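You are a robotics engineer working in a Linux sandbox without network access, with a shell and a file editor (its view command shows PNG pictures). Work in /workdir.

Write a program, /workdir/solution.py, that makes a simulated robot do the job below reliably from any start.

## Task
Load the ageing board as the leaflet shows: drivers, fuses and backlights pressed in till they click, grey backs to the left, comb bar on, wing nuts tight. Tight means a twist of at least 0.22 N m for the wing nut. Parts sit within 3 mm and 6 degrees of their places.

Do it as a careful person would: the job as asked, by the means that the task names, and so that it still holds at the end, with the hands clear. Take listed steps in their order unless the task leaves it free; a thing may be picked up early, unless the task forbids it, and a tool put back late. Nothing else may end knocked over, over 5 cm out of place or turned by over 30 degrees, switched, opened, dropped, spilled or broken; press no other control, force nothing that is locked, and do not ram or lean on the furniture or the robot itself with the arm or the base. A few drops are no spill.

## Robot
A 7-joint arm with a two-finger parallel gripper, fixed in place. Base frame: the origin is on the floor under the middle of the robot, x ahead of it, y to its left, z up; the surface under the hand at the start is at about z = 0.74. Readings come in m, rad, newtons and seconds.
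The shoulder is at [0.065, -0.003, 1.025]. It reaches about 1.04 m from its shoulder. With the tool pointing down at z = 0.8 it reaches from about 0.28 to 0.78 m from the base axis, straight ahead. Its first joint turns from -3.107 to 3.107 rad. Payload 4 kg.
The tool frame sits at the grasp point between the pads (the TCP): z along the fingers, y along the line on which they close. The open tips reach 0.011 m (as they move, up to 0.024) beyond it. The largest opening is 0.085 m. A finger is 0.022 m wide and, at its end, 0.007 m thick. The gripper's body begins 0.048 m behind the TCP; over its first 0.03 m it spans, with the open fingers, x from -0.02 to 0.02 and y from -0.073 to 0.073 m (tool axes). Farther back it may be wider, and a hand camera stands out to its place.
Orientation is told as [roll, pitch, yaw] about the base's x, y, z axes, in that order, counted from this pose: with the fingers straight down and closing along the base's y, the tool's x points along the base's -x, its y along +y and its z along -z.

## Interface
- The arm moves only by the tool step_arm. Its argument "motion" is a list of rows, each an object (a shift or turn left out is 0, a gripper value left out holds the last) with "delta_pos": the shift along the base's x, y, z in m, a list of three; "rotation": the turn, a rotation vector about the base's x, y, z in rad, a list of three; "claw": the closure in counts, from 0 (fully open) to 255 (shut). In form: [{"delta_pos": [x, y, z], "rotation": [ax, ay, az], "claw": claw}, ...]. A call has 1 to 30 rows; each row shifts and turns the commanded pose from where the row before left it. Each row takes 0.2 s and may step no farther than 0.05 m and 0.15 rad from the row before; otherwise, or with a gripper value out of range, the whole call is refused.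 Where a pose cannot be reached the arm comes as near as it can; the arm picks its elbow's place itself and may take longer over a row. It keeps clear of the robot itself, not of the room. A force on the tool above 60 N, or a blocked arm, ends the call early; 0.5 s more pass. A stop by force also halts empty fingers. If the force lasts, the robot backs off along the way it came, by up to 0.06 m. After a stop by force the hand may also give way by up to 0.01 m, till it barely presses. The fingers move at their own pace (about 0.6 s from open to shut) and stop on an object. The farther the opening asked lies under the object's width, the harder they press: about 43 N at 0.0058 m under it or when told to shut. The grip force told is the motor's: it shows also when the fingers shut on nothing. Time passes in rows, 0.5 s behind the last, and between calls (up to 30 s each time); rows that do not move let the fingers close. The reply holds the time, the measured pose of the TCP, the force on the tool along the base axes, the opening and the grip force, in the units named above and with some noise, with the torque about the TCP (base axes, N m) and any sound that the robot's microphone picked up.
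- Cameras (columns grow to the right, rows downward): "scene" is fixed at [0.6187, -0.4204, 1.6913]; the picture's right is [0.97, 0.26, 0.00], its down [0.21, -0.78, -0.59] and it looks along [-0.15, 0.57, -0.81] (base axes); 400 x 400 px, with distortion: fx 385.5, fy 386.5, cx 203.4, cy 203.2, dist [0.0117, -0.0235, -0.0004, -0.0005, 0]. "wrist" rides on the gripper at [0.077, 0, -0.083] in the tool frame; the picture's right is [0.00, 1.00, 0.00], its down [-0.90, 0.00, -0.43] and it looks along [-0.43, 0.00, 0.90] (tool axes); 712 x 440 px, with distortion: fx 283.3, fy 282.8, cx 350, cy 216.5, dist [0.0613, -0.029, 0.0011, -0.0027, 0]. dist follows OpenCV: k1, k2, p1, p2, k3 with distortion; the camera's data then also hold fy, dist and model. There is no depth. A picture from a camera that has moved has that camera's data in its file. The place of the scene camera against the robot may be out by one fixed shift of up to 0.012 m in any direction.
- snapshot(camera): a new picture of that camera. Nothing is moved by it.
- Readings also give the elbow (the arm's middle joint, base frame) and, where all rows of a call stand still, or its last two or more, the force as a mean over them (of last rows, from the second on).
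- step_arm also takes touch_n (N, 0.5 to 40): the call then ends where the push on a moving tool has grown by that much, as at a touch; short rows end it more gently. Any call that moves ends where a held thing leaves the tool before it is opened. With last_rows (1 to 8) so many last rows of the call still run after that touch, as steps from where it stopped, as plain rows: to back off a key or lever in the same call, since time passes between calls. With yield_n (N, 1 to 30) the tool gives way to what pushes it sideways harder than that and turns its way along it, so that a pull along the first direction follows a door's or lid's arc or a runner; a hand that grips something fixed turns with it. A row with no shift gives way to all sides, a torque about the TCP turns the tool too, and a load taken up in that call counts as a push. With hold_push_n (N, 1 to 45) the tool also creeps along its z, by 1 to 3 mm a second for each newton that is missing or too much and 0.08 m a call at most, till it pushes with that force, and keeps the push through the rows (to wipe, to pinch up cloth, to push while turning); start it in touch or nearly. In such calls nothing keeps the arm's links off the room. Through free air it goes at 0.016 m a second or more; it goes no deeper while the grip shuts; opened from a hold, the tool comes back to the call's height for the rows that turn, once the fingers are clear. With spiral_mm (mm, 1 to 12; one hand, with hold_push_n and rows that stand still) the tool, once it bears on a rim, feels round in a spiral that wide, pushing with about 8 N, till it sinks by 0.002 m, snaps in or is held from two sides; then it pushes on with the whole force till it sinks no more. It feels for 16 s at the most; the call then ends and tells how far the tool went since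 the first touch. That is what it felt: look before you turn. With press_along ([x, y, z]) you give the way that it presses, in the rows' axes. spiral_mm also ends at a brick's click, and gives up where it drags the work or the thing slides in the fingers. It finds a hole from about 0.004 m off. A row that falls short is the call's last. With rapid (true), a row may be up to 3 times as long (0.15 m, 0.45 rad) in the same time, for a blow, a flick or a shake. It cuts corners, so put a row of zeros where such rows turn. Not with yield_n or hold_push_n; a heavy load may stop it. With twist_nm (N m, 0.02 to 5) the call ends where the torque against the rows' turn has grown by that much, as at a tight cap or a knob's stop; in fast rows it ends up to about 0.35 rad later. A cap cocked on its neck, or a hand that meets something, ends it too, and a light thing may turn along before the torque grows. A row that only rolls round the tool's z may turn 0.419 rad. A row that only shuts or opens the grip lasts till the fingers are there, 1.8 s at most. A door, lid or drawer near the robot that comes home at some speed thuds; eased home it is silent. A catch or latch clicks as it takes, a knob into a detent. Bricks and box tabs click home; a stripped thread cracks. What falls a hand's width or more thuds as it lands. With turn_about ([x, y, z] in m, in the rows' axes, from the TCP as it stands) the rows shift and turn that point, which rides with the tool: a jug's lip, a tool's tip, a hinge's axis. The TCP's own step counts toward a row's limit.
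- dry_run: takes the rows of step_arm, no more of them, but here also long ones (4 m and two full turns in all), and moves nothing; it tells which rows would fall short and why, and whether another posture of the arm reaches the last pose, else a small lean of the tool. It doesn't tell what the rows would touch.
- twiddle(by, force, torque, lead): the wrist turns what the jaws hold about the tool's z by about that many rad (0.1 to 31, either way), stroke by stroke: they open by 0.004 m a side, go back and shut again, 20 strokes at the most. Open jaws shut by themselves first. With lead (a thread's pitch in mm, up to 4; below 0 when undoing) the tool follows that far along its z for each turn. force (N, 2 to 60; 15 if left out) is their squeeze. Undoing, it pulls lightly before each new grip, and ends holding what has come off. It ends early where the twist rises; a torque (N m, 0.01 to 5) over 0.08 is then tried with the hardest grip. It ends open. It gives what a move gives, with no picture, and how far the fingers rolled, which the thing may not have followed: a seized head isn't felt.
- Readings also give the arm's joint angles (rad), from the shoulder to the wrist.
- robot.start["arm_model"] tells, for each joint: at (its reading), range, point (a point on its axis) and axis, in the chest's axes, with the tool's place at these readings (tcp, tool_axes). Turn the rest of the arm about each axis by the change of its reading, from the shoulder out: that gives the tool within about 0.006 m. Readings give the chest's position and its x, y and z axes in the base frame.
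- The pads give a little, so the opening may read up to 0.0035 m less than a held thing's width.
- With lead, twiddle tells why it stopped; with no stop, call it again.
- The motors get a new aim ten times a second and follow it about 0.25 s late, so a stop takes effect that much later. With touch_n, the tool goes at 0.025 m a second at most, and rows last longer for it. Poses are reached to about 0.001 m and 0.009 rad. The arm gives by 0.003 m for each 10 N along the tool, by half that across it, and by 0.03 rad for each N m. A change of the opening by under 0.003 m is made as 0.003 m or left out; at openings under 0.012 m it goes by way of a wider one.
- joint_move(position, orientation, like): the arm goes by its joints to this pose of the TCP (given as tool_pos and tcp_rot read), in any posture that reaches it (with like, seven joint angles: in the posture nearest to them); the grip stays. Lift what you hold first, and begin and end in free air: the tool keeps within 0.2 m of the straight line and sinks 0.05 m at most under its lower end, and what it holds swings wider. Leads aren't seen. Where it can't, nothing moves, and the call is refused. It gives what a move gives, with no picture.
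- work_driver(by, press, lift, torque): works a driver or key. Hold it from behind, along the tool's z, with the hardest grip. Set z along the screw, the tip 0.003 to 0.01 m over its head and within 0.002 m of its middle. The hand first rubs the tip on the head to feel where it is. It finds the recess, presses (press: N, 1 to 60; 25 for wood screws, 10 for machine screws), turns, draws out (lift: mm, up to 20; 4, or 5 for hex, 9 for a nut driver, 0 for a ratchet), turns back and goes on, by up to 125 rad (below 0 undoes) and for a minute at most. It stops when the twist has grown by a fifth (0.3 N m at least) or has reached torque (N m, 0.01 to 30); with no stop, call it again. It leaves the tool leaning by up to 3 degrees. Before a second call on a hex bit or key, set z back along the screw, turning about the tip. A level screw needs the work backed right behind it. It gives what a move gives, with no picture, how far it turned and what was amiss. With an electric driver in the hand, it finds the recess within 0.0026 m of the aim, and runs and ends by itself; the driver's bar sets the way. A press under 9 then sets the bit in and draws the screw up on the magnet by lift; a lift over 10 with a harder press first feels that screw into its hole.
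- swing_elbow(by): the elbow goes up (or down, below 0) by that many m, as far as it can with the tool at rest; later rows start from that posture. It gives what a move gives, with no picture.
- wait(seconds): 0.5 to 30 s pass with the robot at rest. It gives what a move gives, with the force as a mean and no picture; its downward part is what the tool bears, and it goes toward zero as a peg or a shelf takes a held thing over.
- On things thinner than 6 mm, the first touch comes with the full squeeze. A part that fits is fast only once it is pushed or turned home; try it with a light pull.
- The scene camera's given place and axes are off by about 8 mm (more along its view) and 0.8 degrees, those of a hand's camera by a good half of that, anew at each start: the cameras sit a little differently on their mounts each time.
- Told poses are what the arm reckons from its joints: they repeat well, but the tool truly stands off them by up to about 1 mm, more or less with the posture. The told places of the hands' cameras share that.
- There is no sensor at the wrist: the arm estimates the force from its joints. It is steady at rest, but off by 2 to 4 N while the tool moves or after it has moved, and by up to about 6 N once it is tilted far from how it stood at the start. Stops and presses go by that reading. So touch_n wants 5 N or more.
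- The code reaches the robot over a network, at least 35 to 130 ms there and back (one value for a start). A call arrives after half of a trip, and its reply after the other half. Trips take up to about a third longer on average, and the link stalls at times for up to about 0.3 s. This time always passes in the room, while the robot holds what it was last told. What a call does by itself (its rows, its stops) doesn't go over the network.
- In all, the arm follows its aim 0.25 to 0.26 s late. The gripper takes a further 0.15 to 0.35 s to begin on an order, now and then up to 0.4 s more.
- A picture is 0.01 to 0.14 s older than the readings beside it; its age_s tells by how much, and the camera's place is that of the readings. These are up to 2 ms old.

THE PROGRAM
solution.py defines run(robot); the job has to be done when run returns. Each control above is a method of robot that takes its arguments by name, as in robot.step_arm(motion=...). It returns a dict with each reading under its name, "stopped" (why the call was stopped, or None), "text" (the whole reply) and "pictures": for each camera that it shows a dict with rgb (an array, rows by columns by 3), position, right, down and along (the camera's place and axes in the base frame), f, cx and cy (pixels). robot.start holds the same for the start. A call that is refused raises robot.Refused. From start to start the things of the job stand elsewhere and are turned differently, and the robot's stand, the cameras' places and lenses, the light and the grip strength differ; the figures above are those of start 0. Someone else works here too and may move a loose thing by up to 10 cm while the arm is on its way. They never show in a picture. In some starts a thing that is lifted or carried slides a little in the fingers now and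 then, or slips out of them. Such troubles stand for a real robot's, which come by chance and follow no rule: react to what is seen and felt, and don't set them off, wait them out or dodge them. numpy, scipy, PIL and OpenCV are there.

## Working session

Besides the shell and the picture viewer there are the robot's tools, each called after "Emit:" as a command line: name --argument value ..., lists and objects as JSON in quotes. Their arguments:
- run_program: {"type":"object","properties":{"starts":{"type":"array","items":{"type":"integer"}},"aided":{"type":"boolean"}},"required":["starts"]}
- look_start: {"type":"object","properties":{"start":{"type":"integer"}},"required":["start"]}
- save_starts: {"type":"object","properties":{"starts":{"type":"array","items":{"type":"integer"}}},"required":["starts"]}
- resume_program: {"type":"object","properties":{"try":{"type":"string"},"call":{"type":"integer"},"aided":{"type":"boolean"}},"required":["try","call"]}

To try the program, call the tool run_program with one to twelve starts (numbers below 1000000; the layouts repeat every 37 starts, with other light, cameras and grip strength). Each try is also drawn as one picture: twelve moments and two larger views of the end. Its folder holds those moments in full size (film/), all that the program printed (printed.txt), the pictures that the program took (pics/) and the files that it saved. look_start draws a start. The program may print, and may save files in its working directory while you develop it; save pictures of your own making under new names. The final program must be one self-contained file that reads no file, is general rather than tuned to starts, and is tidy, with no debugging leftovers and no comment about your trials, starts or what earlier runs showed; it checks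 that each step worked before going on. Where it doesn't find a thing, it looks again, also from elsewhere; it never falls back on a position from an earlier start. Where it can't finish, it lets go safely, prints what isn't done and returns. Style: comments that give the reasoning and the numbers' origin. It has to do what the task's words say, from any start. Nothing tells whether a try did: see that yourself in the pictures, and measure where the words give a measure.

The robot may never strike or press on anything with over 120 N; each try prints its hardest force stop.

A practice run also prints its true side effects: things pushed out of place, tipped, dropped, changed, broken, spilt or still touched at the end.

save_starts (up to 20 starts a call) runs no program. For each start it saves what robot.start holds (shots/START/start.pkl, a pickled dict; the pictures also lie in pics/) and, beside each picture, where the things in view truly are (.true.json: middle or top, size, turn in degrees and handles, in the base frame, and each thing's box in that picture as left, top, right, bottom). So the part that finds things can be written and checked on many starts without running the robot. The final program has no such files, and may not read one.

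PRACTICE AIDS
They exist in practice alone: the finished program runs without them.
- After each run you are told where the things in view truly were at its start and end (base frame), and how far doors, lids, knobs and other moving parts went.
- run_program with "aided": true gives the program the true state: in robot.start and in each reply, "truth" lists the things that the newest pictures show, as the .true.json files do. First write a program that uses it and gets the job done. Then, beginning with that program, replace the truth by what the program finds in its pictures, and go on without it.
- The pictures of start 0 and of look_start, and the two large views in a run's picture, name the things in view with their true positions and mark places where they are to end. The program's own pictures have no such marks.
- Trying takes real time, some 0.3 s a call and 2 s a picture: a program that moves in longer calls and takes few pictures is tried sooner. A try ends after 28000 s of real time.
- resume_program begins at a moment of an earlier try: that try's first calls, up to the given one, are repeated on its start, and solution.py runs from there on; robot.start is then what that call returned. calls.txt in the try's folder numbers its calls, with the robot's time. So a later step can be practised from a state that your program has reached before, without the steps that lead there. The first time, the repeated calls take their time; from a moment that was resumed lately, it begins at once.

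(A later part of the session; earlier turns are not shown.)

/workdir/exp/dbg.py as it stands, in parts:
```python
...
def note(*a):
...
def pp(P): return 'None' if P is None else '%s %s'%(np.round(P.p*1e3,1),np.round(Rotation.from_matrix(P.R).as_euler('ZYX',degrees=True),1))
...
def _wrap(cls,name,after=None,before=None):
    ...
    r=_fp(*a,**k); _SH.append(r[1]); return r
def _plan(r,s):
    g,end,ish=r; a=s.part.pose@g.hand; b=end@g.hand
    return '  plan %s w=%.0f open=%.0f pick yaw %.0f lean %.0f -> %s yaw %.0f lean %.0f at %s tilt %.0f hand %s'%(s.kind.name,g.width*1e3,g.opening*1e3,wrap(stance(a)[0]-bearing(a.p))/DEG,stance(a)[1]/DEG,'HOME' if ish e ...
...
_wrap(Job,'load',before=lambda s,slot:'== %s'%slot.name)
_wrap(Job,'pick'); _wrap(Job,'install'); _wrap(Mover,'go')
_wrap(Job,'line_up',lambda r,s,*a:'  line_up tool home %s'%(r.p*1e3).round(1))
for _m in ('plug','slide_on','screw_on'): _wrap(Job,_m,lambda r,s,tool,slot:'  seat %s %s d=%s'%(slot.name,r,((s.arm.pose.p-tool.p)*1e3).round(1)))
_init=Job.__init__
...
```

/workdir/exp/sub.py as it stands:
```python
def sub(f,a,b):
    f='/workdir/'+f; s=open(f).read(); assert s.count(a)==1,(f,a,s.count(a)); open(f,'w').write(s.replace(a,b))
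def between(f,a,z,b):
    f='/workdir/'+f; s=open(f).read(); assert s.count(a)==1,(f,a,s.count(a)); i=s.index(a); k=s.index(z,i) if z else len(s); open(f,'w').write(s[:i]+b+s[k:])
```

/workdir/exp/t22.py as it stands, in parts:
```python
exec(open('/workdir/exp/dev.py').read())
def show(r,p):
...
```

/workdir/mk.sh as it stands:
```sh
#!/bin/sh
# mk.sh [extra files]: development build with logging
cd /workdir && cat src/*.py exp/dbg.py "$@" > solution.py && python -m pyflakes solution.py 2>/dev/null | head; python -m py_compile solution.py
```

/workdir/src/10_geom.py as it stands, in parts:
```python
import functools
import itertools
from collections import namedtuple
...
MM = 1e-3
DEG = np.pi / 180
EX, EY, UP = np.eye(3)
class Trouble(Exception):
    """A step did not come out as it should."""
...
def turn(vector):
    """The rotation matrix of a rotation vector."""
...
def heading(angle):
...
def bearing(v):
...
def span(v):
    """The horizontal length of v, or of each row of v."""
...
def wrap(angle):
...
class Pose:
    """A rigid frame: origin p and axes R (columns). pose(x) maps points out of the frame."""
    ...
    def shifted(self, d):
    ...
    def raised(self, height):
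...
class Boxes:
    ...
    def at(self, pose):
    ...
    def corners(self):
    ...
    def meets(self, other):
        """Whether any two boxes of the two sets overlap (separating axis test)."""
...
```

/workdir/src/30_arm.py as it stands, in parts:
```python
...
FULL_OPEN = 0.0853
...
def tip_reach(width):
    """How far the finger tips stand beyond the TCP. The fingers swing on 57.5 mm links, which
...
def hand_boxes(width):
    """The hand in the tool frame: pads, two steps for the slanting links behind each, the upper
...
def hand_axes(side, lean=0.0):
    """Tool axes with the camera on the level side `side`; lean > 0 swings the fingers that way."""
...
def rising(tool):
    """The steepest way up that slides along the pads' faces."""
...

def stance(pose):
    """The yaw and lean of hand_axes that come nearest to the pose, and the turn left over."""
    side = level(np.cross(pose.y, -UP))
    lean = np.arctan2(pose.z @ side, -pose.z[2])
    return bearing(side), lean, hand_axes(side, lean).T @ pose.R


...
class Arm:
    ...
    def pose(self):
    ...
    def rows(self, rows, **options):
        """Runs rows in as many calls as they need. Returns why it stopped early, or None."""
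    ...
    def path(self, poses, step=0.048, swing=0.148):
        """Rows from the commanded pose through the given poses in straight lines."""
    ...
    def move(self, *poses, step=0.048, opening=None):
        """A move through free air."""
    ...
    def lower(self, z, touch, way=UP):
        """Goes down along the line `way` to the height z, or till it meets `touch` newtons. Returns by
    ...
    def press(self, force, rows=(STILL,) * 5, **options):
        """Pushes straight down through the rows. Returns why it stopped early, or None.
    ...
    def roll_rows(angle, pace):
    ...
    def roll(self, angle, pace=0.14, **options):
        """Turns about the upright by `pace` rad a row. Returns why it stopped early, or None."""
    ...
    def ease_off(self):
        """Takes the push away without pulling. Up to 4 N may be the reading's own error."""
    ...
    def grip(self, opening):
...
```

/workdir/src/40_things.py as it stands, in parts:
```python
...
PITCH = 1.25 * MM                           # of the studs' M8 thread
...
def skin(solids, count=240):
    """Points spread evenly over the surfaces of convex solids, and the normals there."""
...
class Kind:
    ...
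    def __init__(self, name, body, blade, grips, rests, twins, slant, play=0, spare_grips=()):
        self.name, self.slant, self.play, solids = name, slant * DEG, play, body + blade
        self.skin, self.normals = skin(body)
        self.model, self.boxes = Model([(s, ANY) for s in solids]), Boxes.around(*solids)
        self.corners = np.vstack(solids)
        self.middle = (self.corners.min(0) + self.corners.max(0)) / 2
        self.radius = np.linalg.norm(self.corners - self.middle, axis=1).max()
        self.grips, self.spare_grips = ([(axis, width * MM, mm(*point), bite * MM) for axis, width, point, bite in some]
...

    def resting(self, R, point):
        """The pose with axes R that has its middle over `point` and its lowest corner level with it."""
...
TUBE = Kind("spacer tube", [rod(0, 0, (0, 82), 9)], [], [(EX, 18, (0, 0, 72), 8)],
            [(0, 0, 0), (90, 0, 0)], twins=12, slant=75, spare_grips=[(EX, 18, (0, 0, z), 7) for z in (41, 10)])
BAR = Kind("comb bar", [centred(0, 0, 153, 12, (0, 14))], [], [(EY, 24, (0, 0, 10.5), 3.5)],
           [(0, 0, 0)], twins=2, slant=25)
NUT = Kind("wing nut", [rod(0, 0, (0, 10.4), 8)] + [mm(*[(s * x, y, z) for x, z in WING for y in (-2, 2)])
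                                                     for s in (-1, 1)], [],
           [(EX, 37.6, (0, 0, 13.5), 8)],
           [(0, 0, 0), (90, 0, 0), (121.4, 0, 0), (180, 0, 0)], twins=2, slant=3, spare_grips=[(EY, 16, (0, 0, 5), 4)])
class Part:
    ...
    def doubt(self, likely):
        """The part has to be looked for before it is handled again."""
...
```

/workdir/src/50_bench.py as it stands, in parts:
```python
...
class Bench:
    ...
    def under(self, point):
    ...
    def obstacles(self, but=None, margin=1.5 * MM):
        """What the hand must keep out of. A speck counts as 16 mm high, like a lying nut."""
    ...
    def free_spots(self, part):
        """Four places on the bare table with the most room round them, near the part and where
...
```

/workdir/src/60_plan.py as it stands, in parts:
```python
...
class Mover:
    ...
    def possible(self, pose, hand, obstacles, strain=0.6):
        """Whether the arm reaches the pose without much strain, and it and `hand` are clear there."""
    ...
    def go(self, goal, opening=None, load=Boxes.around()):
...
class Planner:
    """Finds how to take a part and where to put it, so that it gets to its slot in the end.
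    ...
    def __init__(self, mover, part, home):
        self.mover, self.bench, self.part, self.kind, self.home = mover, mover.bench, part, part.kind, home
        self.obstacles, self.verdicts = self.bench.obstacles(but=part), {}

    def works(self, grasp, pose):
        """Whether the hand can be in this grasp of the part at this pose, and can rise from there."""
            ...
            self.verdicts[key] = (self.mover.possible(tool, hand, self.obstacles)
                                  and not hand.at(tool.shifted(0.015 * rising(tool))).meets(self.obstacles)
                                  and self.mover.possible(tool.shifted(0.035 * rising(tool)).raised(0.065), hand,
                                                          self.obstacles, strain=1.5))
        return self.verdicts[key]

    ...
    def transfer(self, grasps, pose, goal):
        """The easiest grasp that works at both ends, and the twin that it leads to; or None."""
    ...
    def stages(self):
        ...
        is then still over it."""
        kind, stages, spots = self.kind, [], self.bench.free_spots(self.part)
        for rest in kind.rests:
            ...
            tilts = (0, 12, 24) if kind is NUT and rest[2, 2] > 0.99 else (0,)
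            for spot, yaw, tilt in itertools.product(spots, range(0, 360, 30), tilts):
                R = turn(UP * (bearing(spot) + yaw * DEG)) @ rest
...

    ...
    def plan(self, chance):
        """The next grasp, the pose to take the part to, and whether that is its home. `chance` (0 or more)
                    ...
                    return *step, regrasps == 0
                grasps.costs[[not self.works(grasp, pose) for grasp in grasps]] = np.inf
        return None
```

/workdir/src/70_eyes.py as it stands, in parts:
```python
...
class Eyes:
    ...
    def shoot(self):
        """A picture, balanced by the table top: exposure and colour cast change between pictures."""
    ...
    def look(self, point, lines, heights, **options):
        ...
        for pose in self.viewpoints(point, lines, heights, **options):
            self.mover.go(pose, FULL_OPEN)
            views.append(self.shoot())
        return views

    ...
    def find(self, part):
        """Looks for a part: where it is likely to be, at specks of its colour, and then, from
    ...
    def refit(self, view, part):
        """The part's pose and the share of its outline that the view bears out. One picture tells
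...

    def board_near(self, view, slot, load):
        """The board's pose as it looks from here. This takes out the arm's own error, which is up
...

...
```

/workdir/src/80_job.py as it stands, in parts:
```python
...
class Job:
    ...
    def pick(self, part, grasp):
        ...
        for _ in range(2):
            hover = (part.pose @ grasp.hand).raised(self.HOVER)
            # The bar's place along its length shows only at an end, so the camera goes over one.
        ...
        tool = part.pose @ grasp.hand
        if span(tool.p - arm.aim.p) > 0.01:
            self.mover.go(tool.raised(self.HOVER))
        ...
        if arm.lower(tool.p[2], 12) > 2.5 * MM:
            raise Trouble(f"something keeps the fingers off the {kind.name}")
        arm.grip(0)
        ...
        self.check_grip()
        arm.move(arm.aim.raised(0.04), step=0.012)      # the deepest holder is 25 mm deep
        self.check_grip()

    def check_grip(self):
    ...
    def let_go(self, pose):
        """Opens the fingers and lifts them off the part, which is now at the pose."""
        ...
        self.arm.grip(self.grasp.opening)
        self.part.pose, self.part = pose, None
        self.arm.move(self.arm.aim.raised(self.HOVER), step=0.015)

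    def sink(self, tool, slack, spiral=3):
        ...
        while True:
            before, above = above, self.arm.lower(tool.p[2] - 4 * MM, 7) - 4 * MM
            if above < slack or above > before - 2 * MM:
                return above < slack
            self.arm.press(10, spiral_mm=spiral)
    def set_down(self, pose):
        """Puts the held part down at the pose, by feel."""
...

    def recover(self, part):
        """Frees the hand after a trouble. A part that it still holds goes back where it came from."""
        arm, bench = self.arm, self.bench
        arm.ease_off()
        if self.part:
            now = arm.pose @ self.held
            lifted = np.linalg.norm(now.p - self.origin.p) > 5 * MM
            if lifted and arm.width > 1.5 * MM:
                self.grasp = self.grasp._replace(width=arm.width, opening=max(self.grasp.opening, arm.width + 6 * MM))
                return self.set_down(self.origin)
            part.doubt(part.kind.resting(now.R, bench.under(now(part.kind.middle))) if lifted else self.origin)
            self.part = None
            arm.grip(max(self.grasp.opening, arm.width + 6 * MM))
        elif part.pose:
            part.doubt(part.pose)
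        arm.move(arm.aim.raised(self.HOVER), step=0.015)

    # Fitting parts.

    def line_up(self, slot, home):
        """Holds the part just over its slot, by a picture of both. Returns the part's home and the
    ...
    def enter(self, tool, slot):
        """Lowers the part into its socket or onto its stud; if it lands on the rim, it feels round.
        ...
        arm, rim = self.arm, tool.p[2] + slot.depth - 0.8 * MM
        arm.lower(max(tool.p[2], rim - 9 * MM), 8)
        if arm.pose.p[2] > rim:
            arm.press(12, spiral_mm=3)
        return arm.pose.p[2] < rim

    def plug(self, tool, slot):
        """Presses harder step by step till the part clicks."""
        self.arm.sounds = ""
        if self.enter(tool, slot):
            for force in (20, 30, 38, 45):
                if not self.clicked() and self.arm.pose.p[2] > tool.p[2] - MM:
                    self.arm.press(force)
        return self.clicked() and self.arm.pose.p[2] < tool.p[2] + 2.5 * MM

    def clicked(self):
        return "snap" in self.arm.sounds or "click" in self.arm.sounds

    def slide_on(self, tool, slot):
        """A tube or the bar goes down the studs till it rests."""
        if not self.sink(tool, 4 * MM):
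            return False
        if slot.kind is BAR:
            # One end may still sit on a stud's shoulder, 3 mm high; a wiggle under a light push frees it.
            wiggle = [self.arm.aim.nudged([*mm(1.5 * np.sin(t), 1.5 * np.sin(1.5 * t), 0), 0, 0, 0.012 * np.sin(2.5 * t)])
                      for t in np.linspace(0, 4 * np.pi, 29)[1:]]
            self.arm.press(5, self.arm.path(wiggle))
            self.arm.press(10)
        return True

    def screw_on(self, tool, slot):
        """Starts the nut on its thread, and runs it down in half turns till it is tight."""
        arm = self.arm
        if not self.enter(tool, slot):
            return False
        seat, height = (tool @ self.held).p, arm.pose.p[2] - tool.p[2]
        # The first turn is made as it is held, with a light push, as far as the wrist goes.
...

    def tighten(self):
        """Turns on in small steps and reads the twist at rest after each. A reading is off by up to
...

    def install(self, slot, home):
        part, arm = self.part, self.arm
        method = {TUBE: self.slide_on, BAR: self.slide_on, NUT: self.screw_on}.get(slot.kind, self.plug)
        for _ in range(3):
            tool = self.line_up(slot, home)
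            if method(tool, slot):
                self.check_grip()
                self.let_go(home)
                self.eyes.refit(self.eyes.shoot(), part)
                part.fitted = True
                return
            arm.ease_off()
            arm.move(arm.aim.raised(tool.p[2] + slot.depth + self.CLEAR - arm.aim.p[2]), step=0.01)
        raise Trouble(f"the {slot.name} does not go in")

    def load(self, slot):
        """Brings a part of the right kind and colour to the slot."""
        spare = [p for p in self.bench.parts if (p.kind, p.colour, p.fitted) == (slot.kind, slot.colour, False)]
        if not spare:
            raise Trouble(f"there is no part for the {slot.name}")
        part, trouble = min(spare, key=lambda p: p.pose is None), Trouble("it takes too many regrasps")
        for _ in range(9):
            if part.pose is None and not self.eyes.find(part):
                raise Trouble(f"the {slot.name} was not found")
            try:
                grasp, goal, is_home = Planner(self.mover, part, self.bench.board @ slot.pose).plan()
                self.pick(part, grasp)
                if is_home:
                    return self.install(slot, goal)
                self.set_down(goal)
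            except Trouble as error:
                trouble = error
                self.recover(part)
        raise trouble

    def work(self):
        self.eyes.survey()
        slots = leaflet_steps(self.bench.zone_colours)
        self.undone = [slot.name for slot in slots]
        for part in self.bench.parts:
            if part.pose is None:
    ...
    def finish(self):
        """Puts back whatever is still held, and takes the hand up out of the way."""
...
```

```bash
cd /workdir && cat > /tmp/e.py <<'E'
exec(open('/workdir/exp/sub.py').read())
f='src/30_arm.py'
sub(f,'''def stance(pose):''','''def backed(tool, distance):
    return tool.shifted(distance * rising(tool))


def stance(pose):''')
f='src/60_plan.py'
sub(f,"not hand.at(tool.shifted(0.015 * rising(tool))).meets(self.obstacles)","not hand.at(backed(tool, 0.015)).meets(self.obstacles)")
sub(f,'''self.mover.possible(tool.shifted(0.035 * rising(tool)).raised(0.065), hand,
                                                          self.obstacles, strain=1.5))''','''self.mover.possible(backed(tool, 0.035).raised(0.065), hand, self.obstacles, 1.5))''')
sub(f,'''        self.obstacles, self.verdicts = self.bench.obstacles(but=part), {}
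''','''        self.obstacles, self.verdicts = self.bench.obstacles(but=part), {}
        self.spots = self.bench.free_spots(part)
''')
sub(f,"kind, stages, spots = self.kind, [], self.bench.free_spots(self.part)","kind, stages = self.kind, []")
sub(f,"itertools.product(spots, range(0, 360, 30), tilts)","itertools.product(self.spots, range(0, 360, 30), tilts)")
sub(f,'''                grasps.costs[[not self.works(grasp, pose) for grasp in grasps]] = np.inf
        return None
''','''                grasps.costs[[not self.works(grasp, pose) for grasp in grasps]] = np.inf
            # A part that is propped up is taken to a free spot as it is, and lies down there by itself.
            for spot, yaw in itertools.product(self.spots, range(0, 360, 60)):
                step = self.transfer(grasps, pose, self.kind.resting(turn(UP * yaw * DEG) @ pose.R, spot).raised(4 * MM))
                if step:
                    return *step, False
        return None
''')
f='src/70_eyes.py'
sub(f,'''            self.mover.go(pose, FULL_OPEN)
            views.append(self.shoot())
''','''            with contextlib.suppress(Trouble):      # the other pictures may do
                self.mover.go(pose, FULL_OPEN)
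                views.append(self.shoot())
''')
sub('src/10_geom.py','import functools\n','import contextlib\nimport functools\n')
f='src/80_job.py'
sub(f,"hover = (part.pose @ grasp.hand).raised(self.HOVER)","hover = backed(part.pose @ grasp.hand, self.HOVER)")
between(f,"        if span(tool.p - arm.aim.p) > 0.01:","            raise Trouble(f\"something keeps",'''        if span(backed(tool, self.HOVER).p - arm.aim.p) > 0.01:
            self.mover.go(backed(tool, self.HOVER))
        arm.move(backed(tool, self.HOVER - 0.01))
        if arm.lower(tool.p[2], 12, rising(tool)) > 2.5 * MM:
''')
sub(f,"arm.move(arm.aim.raised(0.04), step=0.012) ","arm.move(backed(arm.aim, 0.04), step=0.012) ")
sub(f,'''        self.part.pose, self.part = pose, None
        self.arm.move(self.arm.aim.raised(self.HOVER), step=0.015)''','''        self.part.pose, self.part = pose, None
        self.arm.move(backed(self.arm.aim, self.HOVER), step=0.015)''')
between(f,"    def recover(self, part):","    # Fitting parts.",'''    def recover(self, part):
        """Frees the hand after a trouble. A part that it still holds goes back where it came from."""
        arm, bench = self.arm, self.bench
        arm.ease_off()
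        if self.part:
            arm.grip(0)
            now = arm.pose @ self.held
            lifted = np.linalg.norm(now.p - self.origin.p) > 5 * MM
            if lifted and arm.width > 1.5 * MM:
                self.grasp = self.grasp._replace(width=arm.width, opening=max(self.grasp.opening, arm.width + 6 * MM))
                return self.set_down(self.origin)
            part.doubt(part.kind.resting(now.R, bench.under(now(part.kind.middle))) if lifted else self.origin)
            self.part = None
            arm.grip(max(self.grasp.opening, arm.width + 6 * MM))
        elif part.pose:
            part.doubt(part.pose)
        arm.move(backed(arm.aim, self.HOVER), step=0.015)

''')
between(f,"    def plug(self, tool, slot):","    def slide_on",'''    def plug(self, tool, slot):
        """Presses harder step by step till the part clicks; the last time it feels round first, in case
        the part stands on the rim after all. Returns whether the part is in its socket, clicked or not."""
        self.enter(tool, slot)
        for force, options in ((20, {}), (30, {}), (36, {"spiral_mm": 4})):
            if not self.clicked():
                self.arm.press(force, **options)
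        return self.clicked() or self.arm.pose.p[2] < tool.p[2] + slot.depth - 0.8 * MM

    def clicked(self):
        return "snap" in self.arm.sounds or "click" in self.arm.sounds

    def push_home(self, part):
        """Above 36 N a part slides in the grip, so a stiffer one is pushed with the shut finger tips."""
        arm, hand = self.arm, hand_boxes(MM)
        top = part.pose(UP * part.kind.corners[:, 2].max()) + UP * tip_reach(0)
        tools = [Pose(top, hand_axes(side)) for side in (part.pose.y, -part.pose.y, part.pose.x, -part.pose.x)]
        tools = [tool for tool in tools if self.mover.possible(tool, hand, self.bench.obstacles(but=part))]
        if tools:
            self.mover.go(tools[0].raised(0.02), MM)
            arm.lower(top[2] - 2 * MM, 8)
            for force in (38, 45):
                if not self.clicked():
                    arm.press(force)
            if not self.clicked():      # 45 N is the most that can be asked for, and may be 6 N less in truth
                arm.rows(arm.path([arm.aim.raised(-10 * arm.GIVE)], MM) + [arm.STILL] * 3)
            arm.aim = arm.pose
            arm.move(arm.aim.raised(self.HOVER), step=0.015)

''')
between(f,"    def install(self, slot, home):","    def work(self):",'''    def install(self, slot, home):
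        """Fits the held part and lets go of it, then checks that it has clicked and stays there."""
        part, arm = self.part, self.arm
        method = {TUBE: self.slide_on, BAR: self.slide_on, NUT: self.screw_on}.get(slot.kind, self.plug)
        arm.sounds = ""
        for _ in range(3):
            tool = self.line_up(slot, home)
            if method(tool, slot):
                break
            arm.ease_off()
            arm.move(arm.aim.raised(tool.p[2] + slot.depth + self.CLEAR - arm.aim.p[2]), step=0.01)
        else:
            raise Trouble(f"the {slot.name} does not go in")
        self.let_go(home)
        if method == self.plug and not self.clicked():
            self.push_home(part)
            if not self.clicked():
                raise Trouble(f"the {slot.name} does not click")
        if slot.kind is not NUT and not self.eyes.confirm(part):
            raise Trouble(f"the {slot.name} has not stayed in its place")
        part.fitted = True

    def load(self, slot):
        """Brings a part of the right kind and colour to the slot, starting afresh after each trouble."""
        spare = [p for p in self.bench.parts if (p.kind, p.colour, p.fitted) == (slot.kind, slot.colour, False)]
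        if not spare:
            raise Trouble(f"there is no part for the {slot.name}")
        part, troubles, upset = min(spare, key=lambda p: p.pose is None), [], False
        for _ in range(16):
            try:
                if upset:
                    self.recover(part)
                upset = False
                if part.pose is None and not self.eyes.find(part):
                    troubles.append(Trouble(f"the {slot.name} was not found"))
                    break
                step = Planner(self.mover, part, self.bench.board @ slot.pose).plan(0.5 * len(troubles))
                if step is None:
                    raise Trouble(f"the {slot.name} cannot be gripped where it lies")
                grasp, goal, is_home = step
                self.pick(part, grasp)
                if is_home:
                    return self.install(slot, goal)
                self.set_down(goal)
            except Trouble as trouble:
                troubles.append(trouble)
                upset = True
        raise troubles[-1] if troubles else Trouble(f"the {slot.name} takes too many regrasps")

''')
f='src/70_eyes.py'
sub(f,'''    def board_near(self''','''    def confirm(self, part):
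        """Whether a part that has just been let go is seen in its pose: from here, or on a closer look."""
        pose, part.measured = part.pose, True
        if self.refit(self.shoot(), part)[1] > 0.4:
            return True
        part.doubt(pose)
        return self.find(part) and np.linalg.norm(part.middle - pose(part.kind.middle)) < 3 * MM

    def board_near(self''')
f='exp/dbg.py'
sub(f,'''def _plan(r,s):
''','''def _plan(r,s,ch):
    if r is None: return '  plan NONE %s'%pp(s.part.pose)
''')
s=open('/workdir/'+f).read()
s+='''_wrap(Job,'push_home',lambda r,s,p:'  push_home %s'%s.clicked())
_load=Job.load
def _ld(self,slot):
    try: _load(self,slot)
    except Trouble as e:
        note('FAILED %s: %s'%(slot.name,e)); print('FAILED %s: %s'%(slot.name,e))
        _FAILS.append(1)
        if len(_FAILS)>3 or slot.kind in (TUBE,BAR): raise
        try: self.finish()
        except Trouble: pass
        for p in self.bench.parts:
            if (p.kind,p.colour,p.fitted)==(slot.kind,slot.colour,False) and p.likely is not None: p.fitted=True; break
_FAILS=[]
Job.load=_ld
'''
open('/workdir/'+f,'w').write(s)
E
python /tmp/e.py; python exp/t22.py | grep 022_; ./mk.sh
```

```text
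022_start2 w=22 c=3.4 pick yaw -100 lean -40 roll -0 -> stage lean 50 hand [13.4 28.6 19. ] 2.699160099029541
022_start5 w=30 c=2.9 pick yaw -92 lean -0 roll 0 -> stage lean -9 hand [-3.8 23.4 15. ] 2.7928996086120605
022_start6 w=24 c=1.8 pick yaw -113 lean -40 roll -1 -> stage lean -40 hand [-0.  26.5  6.9] 3.0554864406585693
022_start22 w=19 c=0.8 pick yaw 45 lean -5 roll -2 -> stage lean -5 hand [ -0.  -14.6  30. ] 6.058764457702637
```

```bash
cd /workdir && cat > /tmp/e.py <<'E'
exec(open('/workdir/exp/sub.py').read())
f='src/80_job.py'
sub(f,'''            before, above = above, self.arm.lower(tool.p[2] - 4 * MM, 7) - 4 * MM
''','''            before, above = above, self.arm.lower(tool.p[2] - 4 * MM, 7) - 4 * MM
            self.check_grip()
''')
sub(f,'''        arm.lower(max(tool.p[2], rim - 9 * MM), 8)
''','''        arm.lower(max(tool.p[2], rim - 9 * MM), 8)
        self.check_grip()
''')
sub(f,'''            if not self.clicked():
                self.arm.press(force, **options)
''','''            if not self.clicked():
                self.check_grip()
                self.arm.press(force, **options)
''')
between(f,"    def screw_on(self, tool, slot):","    def tighten(self):",'''    def start_thread(self, tool, slot):
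        """Gives the nut its first turn as it is held, with a light push, as far as the wrist goes."""
        if not self.enter(tool, slot):
            return False
        self.arm.press(6, self.arm.roll_rows(-150 * DEG - wrap(stance(tool)[0] - bearing(tool.p)), 0.14))
        return True

    def run_down(self, nut, home):
        """Screws the nut down in half turns till it is tight. The pads take its 16 mm hub, with the
        wings between them so that it cannot slip; opened to 48 mm they pass round the wings."""
        arm, hub, wide = self.arm, 16 * MM, 48 * MM
        last = bearing(home.p) - 60 * DEG       # the hand's yaw at the end of each stroke
        height, stroke = nut.pose.p[2] - home.p[2], (bearing(nut.pose.x) - last - 0.1) % np.pi + 0.1
        for count in range(24):     # about 12 are needed
            height -= PITCH * stroke / (2 * np.pi)
            tool = Pose(home.p + UP * (max(height, 0) + 3.5 * MM + tip_reach(hub)), hand_axes(heading(last + stroke)))
            if count:
                arm.roll(stroke, 0.4)
            else:
                self.mover.go(tool.raised(0.025), wide)
            arm.move(tool, step=0.015)
            arm.grip(0)
            try:
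                if abs(arm.width - hub) > 3 * MM:
                    raise Trouble("the wing nut is not on its stud")
                while (left := wrap(stance(arm.aim)[0] - last - 1) + 1) > 0.05:
                    if arm.roll(-left, twist_nm=0.3) and self.tighten():
                        return
            finally:
                arm.grip(wide)
            stroke, last = np.pi, stance(arm.aim)[0]
        raise Trouble("the wing nut does not get tight")

''')
between(f,"    def install(self, slot, home):","    def load(self, slot):",'''    def insert(self, slot, home):
        """Gets the held part into its socket or onto its stud, and lets go of it."""
        arm = self.arm
        method = {TUBE: self.slide_on, BAR: self.slide_on, NUT: self.start_thread}.get(slot.kind, self.plug)
        for _ in range(3):
            tool = self.line_up(slot, home)
            if method(tool, slot):
                now = arm.pose @ self.held
                return self.let_go(Pose([*home.p[:2], now.p[2]], now.R) if slot.kind is NUT else home)
            arm.ease_off()
            arm.move(arm.aim.raised(tool.p[2] + slot.depth + self.CLEAR - arm.aim.p[2]), step=0.01)
        raise Trouble(f"the {slot.name} does not go in")

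    def secure(self, part, slot, home):
        """Sees to it that a part in its slot is tight, or has clicked, and is still there with the hand off it."""
        if part.kind is NUT:
            self.run_down(part, home)
            return self.arm.move(self.arm.aim.raised(self.HOVER), step=0.015)
        if part.kind.clicks and not self.clicked():
            self.push_home(part)
            if not self.clicked():
                raise Trouble(f"the {slot.name} does not click")
        if not self.eyes.confirm(part):
            raise Trouble(f"the {slot.name} has not stayed in its place")

    def advance(self, part, slot, chance):
        """Takes the part one step on its way to the slot. Returns whether it is there now."""
        home = self.bench.board @ slot.pose
        off = part.middle - home(part.kind.middle)
        inside = span(off) < 3 * MM and part.pose.tilt < 6 * DEG and off[2] < (slot.depth if part.kind is NUT else 3 * MM)
        if not inside or part.kind.clicks and not self.clicked():
            step = Planner(self.mover, part, home).plan(chance)
            if step is None:
                raise Trouble(f"the {slot.name} cannot be gripped where it lies")
            grasp, goal, is_home = step
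            self.arm.sounds = ""
            self.pick(part, grasp)
            if not is_home:
                self.set_down(goal)
                return False
            self.insert(slot, goal)
        self.secure(part, slot, home)
        return True

''')
between(f,"                step = Planner(self.mover, part, self.bench.board @ slot.pose).plan(0.5","            except Trouble as trouble:",'''                part.fitted = self.advance(part, slot, 0.5 * len(troubles))
                if part.fitted:
                    return
''')
sub(f,'''troubles, upset = min(spare, key=lambda p: p.pose is None), [], False
''','''troubles, upset = min(spare, key=lambda p: p.pose is None), [], False
        self.arm.sounds = ""
''')
f='src/40_things.py'
sub(f,"self.skin, self.normals = skin(body)","self.clicks, (self.skin, self.normals) = bool(blade), skin(body)")
f='exp/dbg.py'
sub(f,"_wrap(Job,'install')","_wrap(Job,'insert'); _wrap(Job,'secure')")
sub(f,"'screw_on'","'start_thread'")
E
python /tmp/e.py; ./mk.sh; sed -n '/def run_down/,/def tighten/p' src/80_job.py | head -5
```

```text
    def run_down(self, nut, home):
        """Screws the nut down in half turns till it is tight. The pads take its 16 mm hub, with the
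        wings between them so that it cannot slip; opened to 48 mm they pass round the wings."""
        arm, hub, wide = self.arm, 16 * MM, 48 * MM
        last = bearing(home.p) - 60 * DEG       # the hand's yaw at the end of each stroke
```

```bash
cd /workdir && python - <<'E'
exec(open('/workdir/exp/sub.py').read())
f='src/80_job.py'
sub(f,"arm.roll(stroke, 0.4)","arm.roll(np.pi, 0.4)")
sub(f,"stroke, last = np.pi, stance(arm.aim)[0]","stroke = wrap(stance(arm.aim)[0] - last) + np.pi")
E
./mk.sh
```

```text
(no output)
```

Emit:
run_program --starts '[0,2,5,6,22,3,7,8]' --aided true

```text
start 0: the program ran to its end; ended at 1277 s after 731 calls; force stops 0; side effects: none; picture: runs/023_start0/film.png
truly, at the start (base frame, m): blue comb bar middle [0.437, 0.048, 0.747], turned -55.0 degrees; silver spacer tube middle [0.754, 0.097, 0.785], turned -45.0 degrees; silver spacer tube middle [0.811, 0.04, 0.785], turned -45.0 degrees; white plug-in backlight middle [0.282, 0.453, 0.786], turned -45.0 degrees; white plug-in backlight middle [0.291, 0.551, 0.786], turned -45.0 degrees; white plug-in backlight middle [0.277, 0.353, 0.786], turned -45.0 degrees; green plug-in backlight middle [0.185, 0.445, 0.786], turned -45.0 degrees; green plug-in backlight middle [0.383, 0.459, 0.786], turned -45.0 degrees; green plug-in backlight middle [0.236, 0.499, 0.786], turned -45.0 degrees; orange plug-in backlight middle [0.337, 0.505, 0.786], turned -45.0 degrees; orange plug-in backlight middle [0.33, 0.406, 0.786], turned -45.0 degrees; orange plug-in backlight middle [0.231, 0.399, 0.786], turned -45.0 degrees; green driver block middle [0.571, 0.034, 0.747], turned -110.0 degrees; orange driver block middle [0.818, -0.12, 0.747], turned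 20.0 degrees; white driver block middle [0.709, 0.126, 0.75], turned -110.0 degrees; purple fuse middle [0.668, 0.032, 0.757], turned -45.0 degrees
truly, at the end (base frame, m): blue comb bar middle [0.536, 0.254, 0.851], turned -45.0 degrees; silver spacer tube middle [0.437, 0.352, 0.803], turned -45.0 degrees; silver spacer tube middle [0.635, 0.155, 0.803], turned -105.0 degrees; white plug-in backlight middle [0.481, 0.309, 0.806], turned -45.0 degrees; white plug-in backlight middle [0.499, 0.29, 0.806], turned -45.0 degrees; white plug-in backlight middle [0.463, 0.327, 0.806], turned -45.0 degrees; green plug-in backlight middle [0.536, 0.253, 0.806], turned -45.0 degrees; green plug-in backlight middle [0.518, 0.272, 0.806], turned -45.0 degrees; green plug-in backlight middle [0.555, 0.235, 0.806], turned -45.0 degrees; orange plug-in backlight middle [0.61, 0.18, 0.806], turned -45.0 degrees; orange plug-in backlight middle [0.573, 0.217, 0.806], turned -45.0 degrees; orange plug-in backlight middle [0.591, 0.198, 0.806], turned -45.0 degrees; green driver block middle [0.484, 0.226, 0.779], turned -44.0 degrees; orange driver block middle [0.54, 0.17, 0.779], turned -45.0 degrees; white driver block middle [0.429, 0.281, 0.779], turned 135.0 degrees; purple fuse middle [0.455, 0.255, 0.775], turned -45.0 degrees
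FAILED left wing nut: the left wing nut cannot be gripped where it lies
The board is loaded.

start 2: the program ran to its end; ended at 2197 s after 1200 calls; force stops 0; side effects: none; picture: runs/023_start2/film.png
truly, at the start (base frame, m): blue comb bar middle [0.328, -0.122, 0.747], turned 92.0 degrees; silver spacer tube middle [0.552, -0.315, 0.785], turned -90.0 degrees; silver spacer tube middle [0.552, -0.395, 0.785], turned -90.0 degrees; white plug-in backlight middle [0.47, 0.271, 0.786], turned -90.0 degrees; white plug-in backlight middle [0.545, 0.334, 0.786], turned -90.0 degrees; white plug-in backlight middle [0.395, 0.204, 0.786], turned -90.0 degrees; green plug-in backlight middle [0.395, 0.334, 0.786], turned -90.0 degrees; green plug-in backlight middle [0.545, 0.204, 0.786], turned -90.0 degrees; green plug-in backlight middle [0.47, 0.336, 0.786], turned -90.0 degrees; orange plug-in backlight middle [0.545, 0.269, 0.786], turned -90.0 degrees; orange plug-in backlight middle [0.47, 0.204, 0.786], turned -90.0 degrees; orange plug-in backlight middle [0.395, 0.269, 0.786], turned -90.0 degrees; green driver block middle [0.726, -0.416, 0.747], turned -96.0 degrees; orange driver block middle [0.317, -0.383, 0.747], turned 127.0 degrees; white driver block middle [0.406, -0.193, 0.747], turned -127.0 degrees; purple fuse middle [0.445, -0.3, 0.757], turned -90.0 degrees
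truly, at the end (base frame, m): blue comb bar middle [0.508, -0.05, 0.851], turned 90.0 degrees; silver spacer tube middle [0.508, -0.189, 0.803], turned -120.0 degrees; white plug-in backlight middle [0.508, 0.028, 0.807], turned -90.0 degrees; white plug-in backlight middle [0.508, 0.054, 0.806], turned -90.0 degrees; green plug-in backlight middle [0.508, -0.05, 0.806], turned -90.0 degrees; green plug-in backlight middle [0.508, -0.024, 0.806], turned -90.0 degrees; green plug-in backlight middle [0.363, 0.397, 0.741], turned 53.0 degrees; orange plug-in backlight middle [0.508, -0.154, 0.806], turned -90.0 degrees; orange plug-in backlight middle [0.507, -0.102, 0.806], turned -90.0 degrees; orange plug-in backlight middle [0.508, -0.128, 0.806], turned -90.0 degrees; green driver block middle [0.452, -0.033, 0.779], turned -90.0 degrees; orange driver block middle [0.452, -0.111, 0.779], turned -89.0 degrees; white driver block middle [0.452, 0.045, 0.779], turned -89.0 degrees; purple fuse middle [0.452, 0.009, 0.775], turned 90.0 degrees; purple fuse middle [0.452, -0.069, 0.775], turned -90.0 degrees; purple fuse middle [0.452, -0.147, 0.775], turned -90.0 degrees
FAILED white backlight 3: the white backlight 3 cannot be gripped where it lies
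FAILED green backlight 3: the backlight is not in the fingers as it should be
The board is loaded.

start 5: the program ran to its end; ended at 1722 s after 915 calls; force stops 1, the hardest at 95 N; side effects: none; picture: runs/023_start5/film.png
truly, at the start (base frame, m): blue comb bar middle [0.336, 0.186, 0.747], turned -51.0 degrees; silver spacer tube middle [0.719, 0.132, 0.785], turned -45.0 degrees; silver spacer tube middle [0.776, 0.076, 0.785], turned -45.0 degrees; white plug-in backlight middle [0.247, 0.489, 0.786], turned -45.0 degrees; white plug-in backlight middle [0.255, 0.586, 0.786], turned -45.0 degrees; white plug-in backlight middle [0.241, 0.388, 0.786], turned -45.0 degrees; green plug-in backlight middle [0.149, 0.48, 0.786], turned -45.0 degrees; green plug-in backlight middle [0.347, 0.494, 0.786], turned -45.0 degrees; green plug-in backlight middle [0.201, 0.535, 0.786], turned -45.0 degrees; orange plug-in backlight middle [0.301, 0.54, 0.786], turned -45.0 degrees; orange plug-in backlight middle [0.294, 0.441, 0.786], turned -45.0 degrees; orange plug-in backlight middle [0.195, 0.434, 0.786], turned -45.0 degrees; green driver block middle [0.335, 0.291, 0.747], turned 34.0 degrees; orange driver block middle [0.809, 0.176, 0.747], turned 167.0 degrees; white driver block middle [0.804, -0.032, 0.747], turned -36.0 degrees; purple fuse middle [0.633, 0.067, 0.757], turned -45.0 degrees
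truly, at the end (base frame, m): blue comb bar middle [0.5, 0.289, 0.851], turned -45.0 degrees; silver spacer tube middle [0.402, 0.387, 0.803], turned -46.0 degrees; silver spacer tube middle [0.599, 0.189, 0.803], turned -75.0 degrees; white plug-in backlight middle [0.446, 0.344, 0.806], turned -45.0 degrees; white plug-in backlight middle [0.464, 0.325, 0.806], turned -45.0 degrees; white plug-in backlight middle [0.427, 0.362, 0.806], turned -45.0 degrees; green plug-in backlight middle [0.501, 0.289, 0.806], turned -45.0 degrees; green plug-in backlight middle [0.482, 0.307, 0.806], turned -45.0 degrees; green plug-in backlight middle [0.519, 0.27, 0.806], turned -45.0 degrees; orange plug-in backlight middle [0.574, 0.215, 0.806], turned -45.0 degrees; orange plug-in backlight middle [0.538, 0.252, 0.806], turned -45.0 degrees; orange plug-in backlight middle [0.556, 0.233, 0.806], turned -45.0 degrees; green driver block middle [0.449, 0.261, 0.779], turned -46.0 degrees; orange driver block middle [0.504, 0.206, 0.779], turned -45.0 degrees; white driver block middle [0.394, 0.316, 0.779], turned -45.0 degrees; purple fuse middle [0.419, 0.291, 0.775], turned -45.0 degrees
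FAILED right wing nut: the right wing nut cannot be gripped where it lies
The board is loaded.

start 6: the program ran to its end; ended at 1348 s after 791 calls; force stops 0; side effects: none; picture: runs/023_start6/film.png
truly, at the start (base frame, m): blue comb bar middle [0.344, -0.072, 0.747], turned -74.0 degrees; silver spacer tube middle [0.552, -0.365, 0.785], turned -90.0 degrees; silver spacer tube middle [0.552, -0.445, 0.785], turned -90.0 degrees; white plug-in backlight middle [0.47, 0.221, 0.786], turned -90.0 degrees; white plug-in backlight middle [0.545, 0.284, 0.786], turned -90.0 degrees; white plug-in backlight middle [0.395, 0.154, 0.786], turned -90.0 degrees; green plug-in backlight middle [0.395, 0.284, 0.786], turned -90.0 degrees; green plug-in backlight middle [0.545, 0.154, 0.786], turned -90.0 degrees; green plug-in backlight middle [0.47, 0.286, 0.786], turned -90.0 degrees; orange plug-in backlight middle [0.545, 0.219, 0.786], turned -90.0 degrees; orange plug-in backlight middle [0.47, 0.154, 0.786], turned -90.0 degrees; orange plug-in backlight middle [0.395, 0.219, 0.786], turned -90.0 degrees; green driver block middle [0.506, -0.323, 0.751], turned -161.0 degrees; orange driver block middle [0.609, -0.234, 0.747], turned -172.0 degrees; white driver block middle [0.287, -0.398, 0.747], turned 8.0 degrees; purple fuse middle [0.445, -0.35, 0.757], turned -90.0 degrees
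truly, at the end (base frame, m): blue comb bar middle [0.508, -0.1, 0.851], turned -90.0 degrees; silver spacer tube middle [0.508, 0.04, 0.803], turned -90.0 degrees; silver spacer tube middle [0.508, -0.24, 0.803], turned -131.0 degrees; white plug-in backlight middle [0.508, -0.022, 0.806], turned -90.0 degrees; white plug-in backlight middle [0.508, -0.048, 0.806], turned -90.0 degrees; white plug-in backlight middle [0.508, 0.004, 0.806], turned -90.0 degrees; green plug-in backlight middle [0.508, -0.1, 0.807], turned -90.0 degrees; green plug-in backlight middle [0.508, -0.074, 0.806], turned -90.0 degrees; green plug-in backlight middle [0.508, -0.126, 0.806], turned -90.0 degrees; orange plug-in backlight middle [0.508, -0.204, 0.806], turned -90.0 degrees; orange plug-in backlight middle [0.508, -0.152, 0.806], turned -90.0 degrees; orange plug-in backlight middle [0.508, -0.178, 0.806], turned -90.0 degrees; green driver block middle [0.452, -0.083, 0.779], turned -90.0 degrees; orange driver block middle [0.452, -0.161, 0.779], turned -89.0 degrees; white driver block middle [0.452, -0.005, 0.779], turned -90.0 degrees; purple fuse middle [0.452, -0.041, 0.775], turned -90.0 degrees
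FAILED left wing nut: the left wing nut cannot be gripped where it lies
FAILED right wing nut: the right wing nut cannot be gripped where it lies
The board is loaded.

start 22: the program ran to its end; ended at 1542 s after 811 calls; force stops 0; side effects: none; picture: runs/023_start22/film.png
truly, at the start (base frame, m): blue comb bar middle [0.355, -0.121, 0.747], turned -95.0 degrees; silver spacer tube middle [0.552, -0.415, 0.785], turned -90.0 degrees; silver spacer tube middle [0.552, -0.495, 0.785], turned -90.0 degrees; white plug-in backlight middle [0.47, 0.171, 0.786], turned -90.0 degrees; white plug-in backlight middle [0.545, 0.234, 0.786], turned -90.0 degrees; white plug-in backlight middle [0.395, 0.104, 0.786], turned -90.0 degrees; green plug-in backlight middle [0.395, 0.234, 0.786], turned -90.0 degrees; green plug-in backlight middle [0.545, 0.104, 0.786], turned -90.0 degrees; green plug-in backlight middle [0.47, 0.236, 0.786], turned -90.0 degrees; orange plug-in backlight middle [0.545, 0.169, 0.786], turned -90.0 degrees; orange plug-in backlight middle [0.47, 0.104, 0.786], turned -90.0 degrees; orange plug-in backlight middle [0.395, 0.169, 0.786], turned -90.0 degrees; green driver block middle [0.46, -0.556, 0.749], turned -173.0 degrees; orange driver block middle [0.531, -0.607, 0.747], turned 80.0 degrees; white driver block middle [0.599, -0.187, 0.747], turned 27.0 degrees; purple fuse middle [0.445, -0.4, 0.757], turned -90.0 degrees
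truly, at the end (base frame, m): blue comb bar middle [0.508, -0.15, 0.851], turned -90.0 degrees; silver spacer tube middle [0.508, -0.009, 0.803], turned -97.0 degrees; white plug-in backlight middle [0.508, -0.072, 0.806], turned -90.0 degrees; white plug-in backlight middle [0.508, -0.046, 0.806], turned -90.0 degrees; green driver block middle [0.452, -0.133, 0.779], turned -89.0 degrees; orange driver block middle [0.452, -0.211, 0.779], turned 90.0 degrees; white driver block middle [0.452, -0.055, 0.779], turned -89.0 degrees; purple fuse middle [0.452, -0.091, 0.775], turned -90.0 degrees; purple fuse middle [0.452, -0.169, 0.775], turned -90.0 degrees; purple fuse middle [0.452, -0.247, 0.775], turned 90.0 degrees; wing nut middle [0.508, -0.01, 0.868], turned -92.0 degrees; wing nut middle [0.361, 0.438, 0.748], turned -39.0 degrees
FAILED right wing nut: the right wing nut cannot be gripped where it lies
The board is loaded.

start 3: the program ran to its end; ended at 2368 s after 1552 calls; force stops 2, the hardest at 60 N; side effects: none; picture: runs/023_start3/film.png
truly, at the start (base frame, m): blue comb bar middle [0.364, 0.146, 0.747], turned -49.0 degrees; silver spacer tube middle [0.754, 0.097, 0.785], turned -45.0 degrees; silver spacer tube middle [0.811, 0.04, 0.785], turned -45.0 degrees; white plug-in backlight middle [0.282, 0.453, 0.786], turned -45.0 degrees; white plug-in backlight middle [0.291, 0.551, 0.786], turned -45.0 degrees; white plug-in backlight middle [0.277, 0.353, 0.786], turned -45.0 degrees; green plug-in backlight middle [0.185, 0.445, 0.786], turned -45.0 degrees; green plug-in backlight middle [0.383, 0.459, 0.786], turned -45.0 degrees; green plug-in backlight middle [0.236, 0.499, 0.786], turned -45.0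 degrees; orange plug-in backlight middle [0.337, 0.505, 0.786], turned -45.0 degrees; orange plug-in backlight middle [0.33, 0.406, 0.786], turned -45.0 degrees; orange plug-in backlight middle [0.231, 0.399, 0.786], turned -45.0 degrees; green driver block middle [0.77, -0.082, 0.75], turned 106.0 degrees; orange driver block middle [0.646, -0.135, 0.747], turned 59.0 degrees; white driver block middle [0.713, 0.206, 0.747], turned -147.0 degrees; purple fuse middle [0.668, 0.032, 0.757], turned -45.0 degrees
truly, at the end (base frame, m): blue comb bar middle [0.364, 0.146, 0.747], turned -49.0 degrees; silver spacer tube middle [0.754, 0.097, 0.785], turned -45.0 degrees; silver spacer tube middle [0.811, 0.04, 0.785], turned -45.0 degrees; white plug-in backlight middle [0.282, 0.453, 0.786], turned -45.0 degrees; white plug-in backlight middle [0.291, 0.551, 0.786], turned -45.0 degrees; white plug-in backlight middle [0.277, 0.353, 0.786], turned -45.0 degrees; green plug-in backlight middle [0.185, 0.445, 0.786], turned -45.0 degrees; green plug-in backlight middle [0.383, 0.459, 0.786], turned -45.0 degrees; green plug-in backlight middle [0.236, 0.499, 0.786], turned -45.0 degrees; orange plug-in backlight middle [0.33, 0.406, 0.786], turned -45.0 degrees; orange plug-in backlight middle [0.231, 0.399, 0.786], turned -45.0 degrees; green driver block middle [0.484, 0.226, 0.779], turned -45.0 degrees; orange driver block middle [0.586, -0.083, 0.747], turned -57.0 degrees; white driver block middle [0.429, 0.281, 0.779], turned -45.0 degrees; purple fuse middle [0.569, 0.161, 0.768], turned -87.0 degrees; wing nut middle [0.565, 0.045, 0.748], turned 134.0 degrees
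FAILED orange driver: the driver is not in the fingers as it should be
FAILED fuse of the white zone: the fuse of the white zone was not found
FAILED fuse of the green zone: the fuse of the green zone cannot be gripped where it lies
FAILED fuse of the orange zone: the fuse of the orange zone cannot be gripped where it lies
Stopped: the fuse of the orange zone cannot be gripped where it lies.
Not done: fuse of the orange zone, white backlight 1, white backlight 2, white backlight 3, green backlight 1, green backlight 2, green backlight 3, orange backlight 1, orange backlight 2, orange backlight 3, left spacer tube, right spacer tube, comb bar, left wing nut, right wing nut

start 7: the program ran to its end; ended at 2229 s after 1318 calls; force stops 0; side effects: none; picture: runs/023_start7/film.png
truly, at the start (base frame, m): blue comb bar middle [0.422, 0.124, 0.747], turned 140.0 degrees; silver spacer tube middle [0.79, 0.062, 0.785], turned -45.0 degrees; silver spacer tube middle [0.846, 0.005, 0.785], turned -45.0 degrees; white plug-in backlight middle [0.317, 0.418, 0.786], turned -45.0 degrees; white plug-in backlight middle [0.326, 0.515, 0.786], turned -45.0 degrees; white plug-in backlight middle [0.312, 0.317, 0.786], turned -45.0 degrees; green plug-in backlight middle [0.22, 0.409, 0.786], turned -45.0 degrees; green plug-in backlight middle [0.418, 0.423, 0.786], turned -45.0 degrees; green plug-in backlight middle [0.271, 0.464, 0.786], turned -45.0 degrees; orange plug-in backlight middle [0.372, 0.469, 0.786], turned -45.0 degrees; orange plug-in backlight middle [0.365, 0.37, 0.786], turned -45.0 degrees; orange plug-in backlight middle [0.266, 0.363, 0.786], turned -45.0 degrees; green driver block middle [0.682, -0.154, 0.747],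 turned 26.0 degrees; orange driver block middle [0.556, -0.022, 0.747], turned -18.0 degrees; white driver block middle [0.568, 0.057, 0.747], turned -40.0 degrees; purple fuse middle [0.703, -0.004, 0.757], turned -45.0 degrees
truly, at the end (base frame, m): blue comb bar middle [0.422, 0.124, 0.747], turned 140.0 degrees; silver spacer tube middle [0.79, 0.062, 0.785], turned -45.0 degrees; silver spacer tube middle [0.846, 0.005, 0.785], turned -45.0 degrees; white plug-in backlight middle [0.317, 0.418, 0.786], turned -45.0 degrees; white plug-in backlight middle [0.326, 0.515, 0.786], turned -45.0 degrees; white plug-in backlight middle [0.553, 0.347, 0.741], turned 165.0 degrees; green plug-in backlight middle [0.22, 0.409, 0.786], turned -45.0 degrees; green plug-in backlight middle [0.418, 0.423, 0.786], turned -45.0 degrees; green plug-in backlight middle [0.271, 0.464, 0.786], turned -45.0 degrees; orange plug-in backlight middle [0.372, 0.469, 0.786], turned -45.0 degrees; orange plug-in backlight middle [0.365, 0.37, 0.786], turned -45.0 degrees; orange plug-in backlight middle [0.266, 0.363, 0.786], turned -45.0 degrees; green driver block middle [0.52, 0.19, 0.779], turned -45.0 degrees; orange driver block middle [0.575, 0.135, 0.779], turned -45.0 degrees; white driver block middle [0.465, 0.245, 0.779], turned 135.0 degrees; purple fuse middle [0.666, 0.023, 0.742], turned -44.0 degrees
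FAILED fuse of the white zone: the fuse of the white zone cannot be gripped where it lies
FAILED fuse of the green zone: the fuse is not in the fingers as it should be
FAILED fuse of the orange zone: the fuse is not in the fingers as it should be
FAILED white backlight 1: the white backlight 1 cannot be gripped where it lies
Stopped: the white backlight 1 cannot be gripped where it lies.
Not done: white backlight 1, white backlight 2, white backlight 3, green backlight 1, green backlight 2, green backlight 3, orange backlight 1, orange backlight 2, orange backlight 3, left spacer tube, right spacer tube, comb bar, left wing nut, right wing nut

start 8: the program ran to its end; ended at 1551 s after 758 calls; force stops 2, the hardest at 78 N; side effects: none; picture: runs/023_start8/film.png
truly, at the start (base frame, m): blue comb bar middle [0.359, 0.2, 0.747], turned -45.0 degrees; silver spacer tube middle [0.719, 0.203, 0.785], turned -45.0 degrees; silver spacer tube middle [0.776, 0.146, 0.785], turned -45.0 degrees; white plug-in backlight middle [0.247, 0.559, 0.786], turned -45.0 degrees; white plug-in backlight middle [0.255, 0.657, 0.786], turned -45.0 degrees; white plug-in backlight middle [0.241, 0.459, 0.786], turned -45.0 degrees; green plug-in backlight middle [0.149, 0.551, 0.786], turned -45.0 degrees; green plug-in backlight middle [0.347, 0.565, 0.786], turned -45.0 degrees; green plug-in backlight middle [0.201, 0.605, 0.786], turned -45.0 degrees; orange plug-in backlight middle [0.301, 0.611, 0.786], turned -45.0 degrees; orange plug-in backlight middle [0.294, 0.512, 0.786], turned -45.0 degrees; orange plug-in backlight middle [0.195, 0.505, 0.786], turned -45.0 degrees; green driver block middle [0.773, 0.276, 0.747], turned -67.0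 degrees; orange driver block middle [0.586, 0.138, 0.751], turned 166.0 degrees; white driver block middle [0.438, 0.187, 0.747], turned -149.0 degrees; purple fuse middle [0.633, 0.138, 0.757], turned -45.0 degrees
truly, at the end (base frame, m): blue comb bar middle [0.501, 0.359, 0.851], turned -45.0 degrees; silver spacer tube middle [0.401, 0.458, 0.803], turned -56.0 degrees; silver spacer tube middle [0.6, 0.26, 0.803], turned -111.0 degrees; white plug-in backlight middle [0.446, 0.415, 0.806], turned -45.0 degrees; white plug-in backlight middle [0.464, 0.396, 0.806], turned -45.0 degrees; white plug-in backlight middle [0.427, 0.433, 0.806], turned -45.0 degrees; green plug-in backlight middle [0.501, 0.359, 0.806], turned -45.0 degrees; green plug-in backlight middle [0.483, 0.378, 0.806], turned -45.0 degrees; green plug-in backlight middle [0.519, 0.341, 0.806], turned -45.0 degrees; orange plug-in backlight middle [0.574, 0.286, 0.806], turned -45.0 degrees; orange plug-in backlight middle [0.538, 0.323, 0.806], turned -45.0 degrees; orange plug-in backlight middle [0.555, 0.303, 0.806], turned -45.0 degrees; green driver block middle [0.449, 0.332, 0.779], turned -45.0 degrees; orange driver block middle [0.504, 0.276, 0.779], turned -45.0 degrees; white driver block middle [0.394, 0.387, 0.779], turned 135.0 degrees; purple fuse middle [0.419, 0.362, 0.775], turned -45.0 degrees
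The board is loaded.
```

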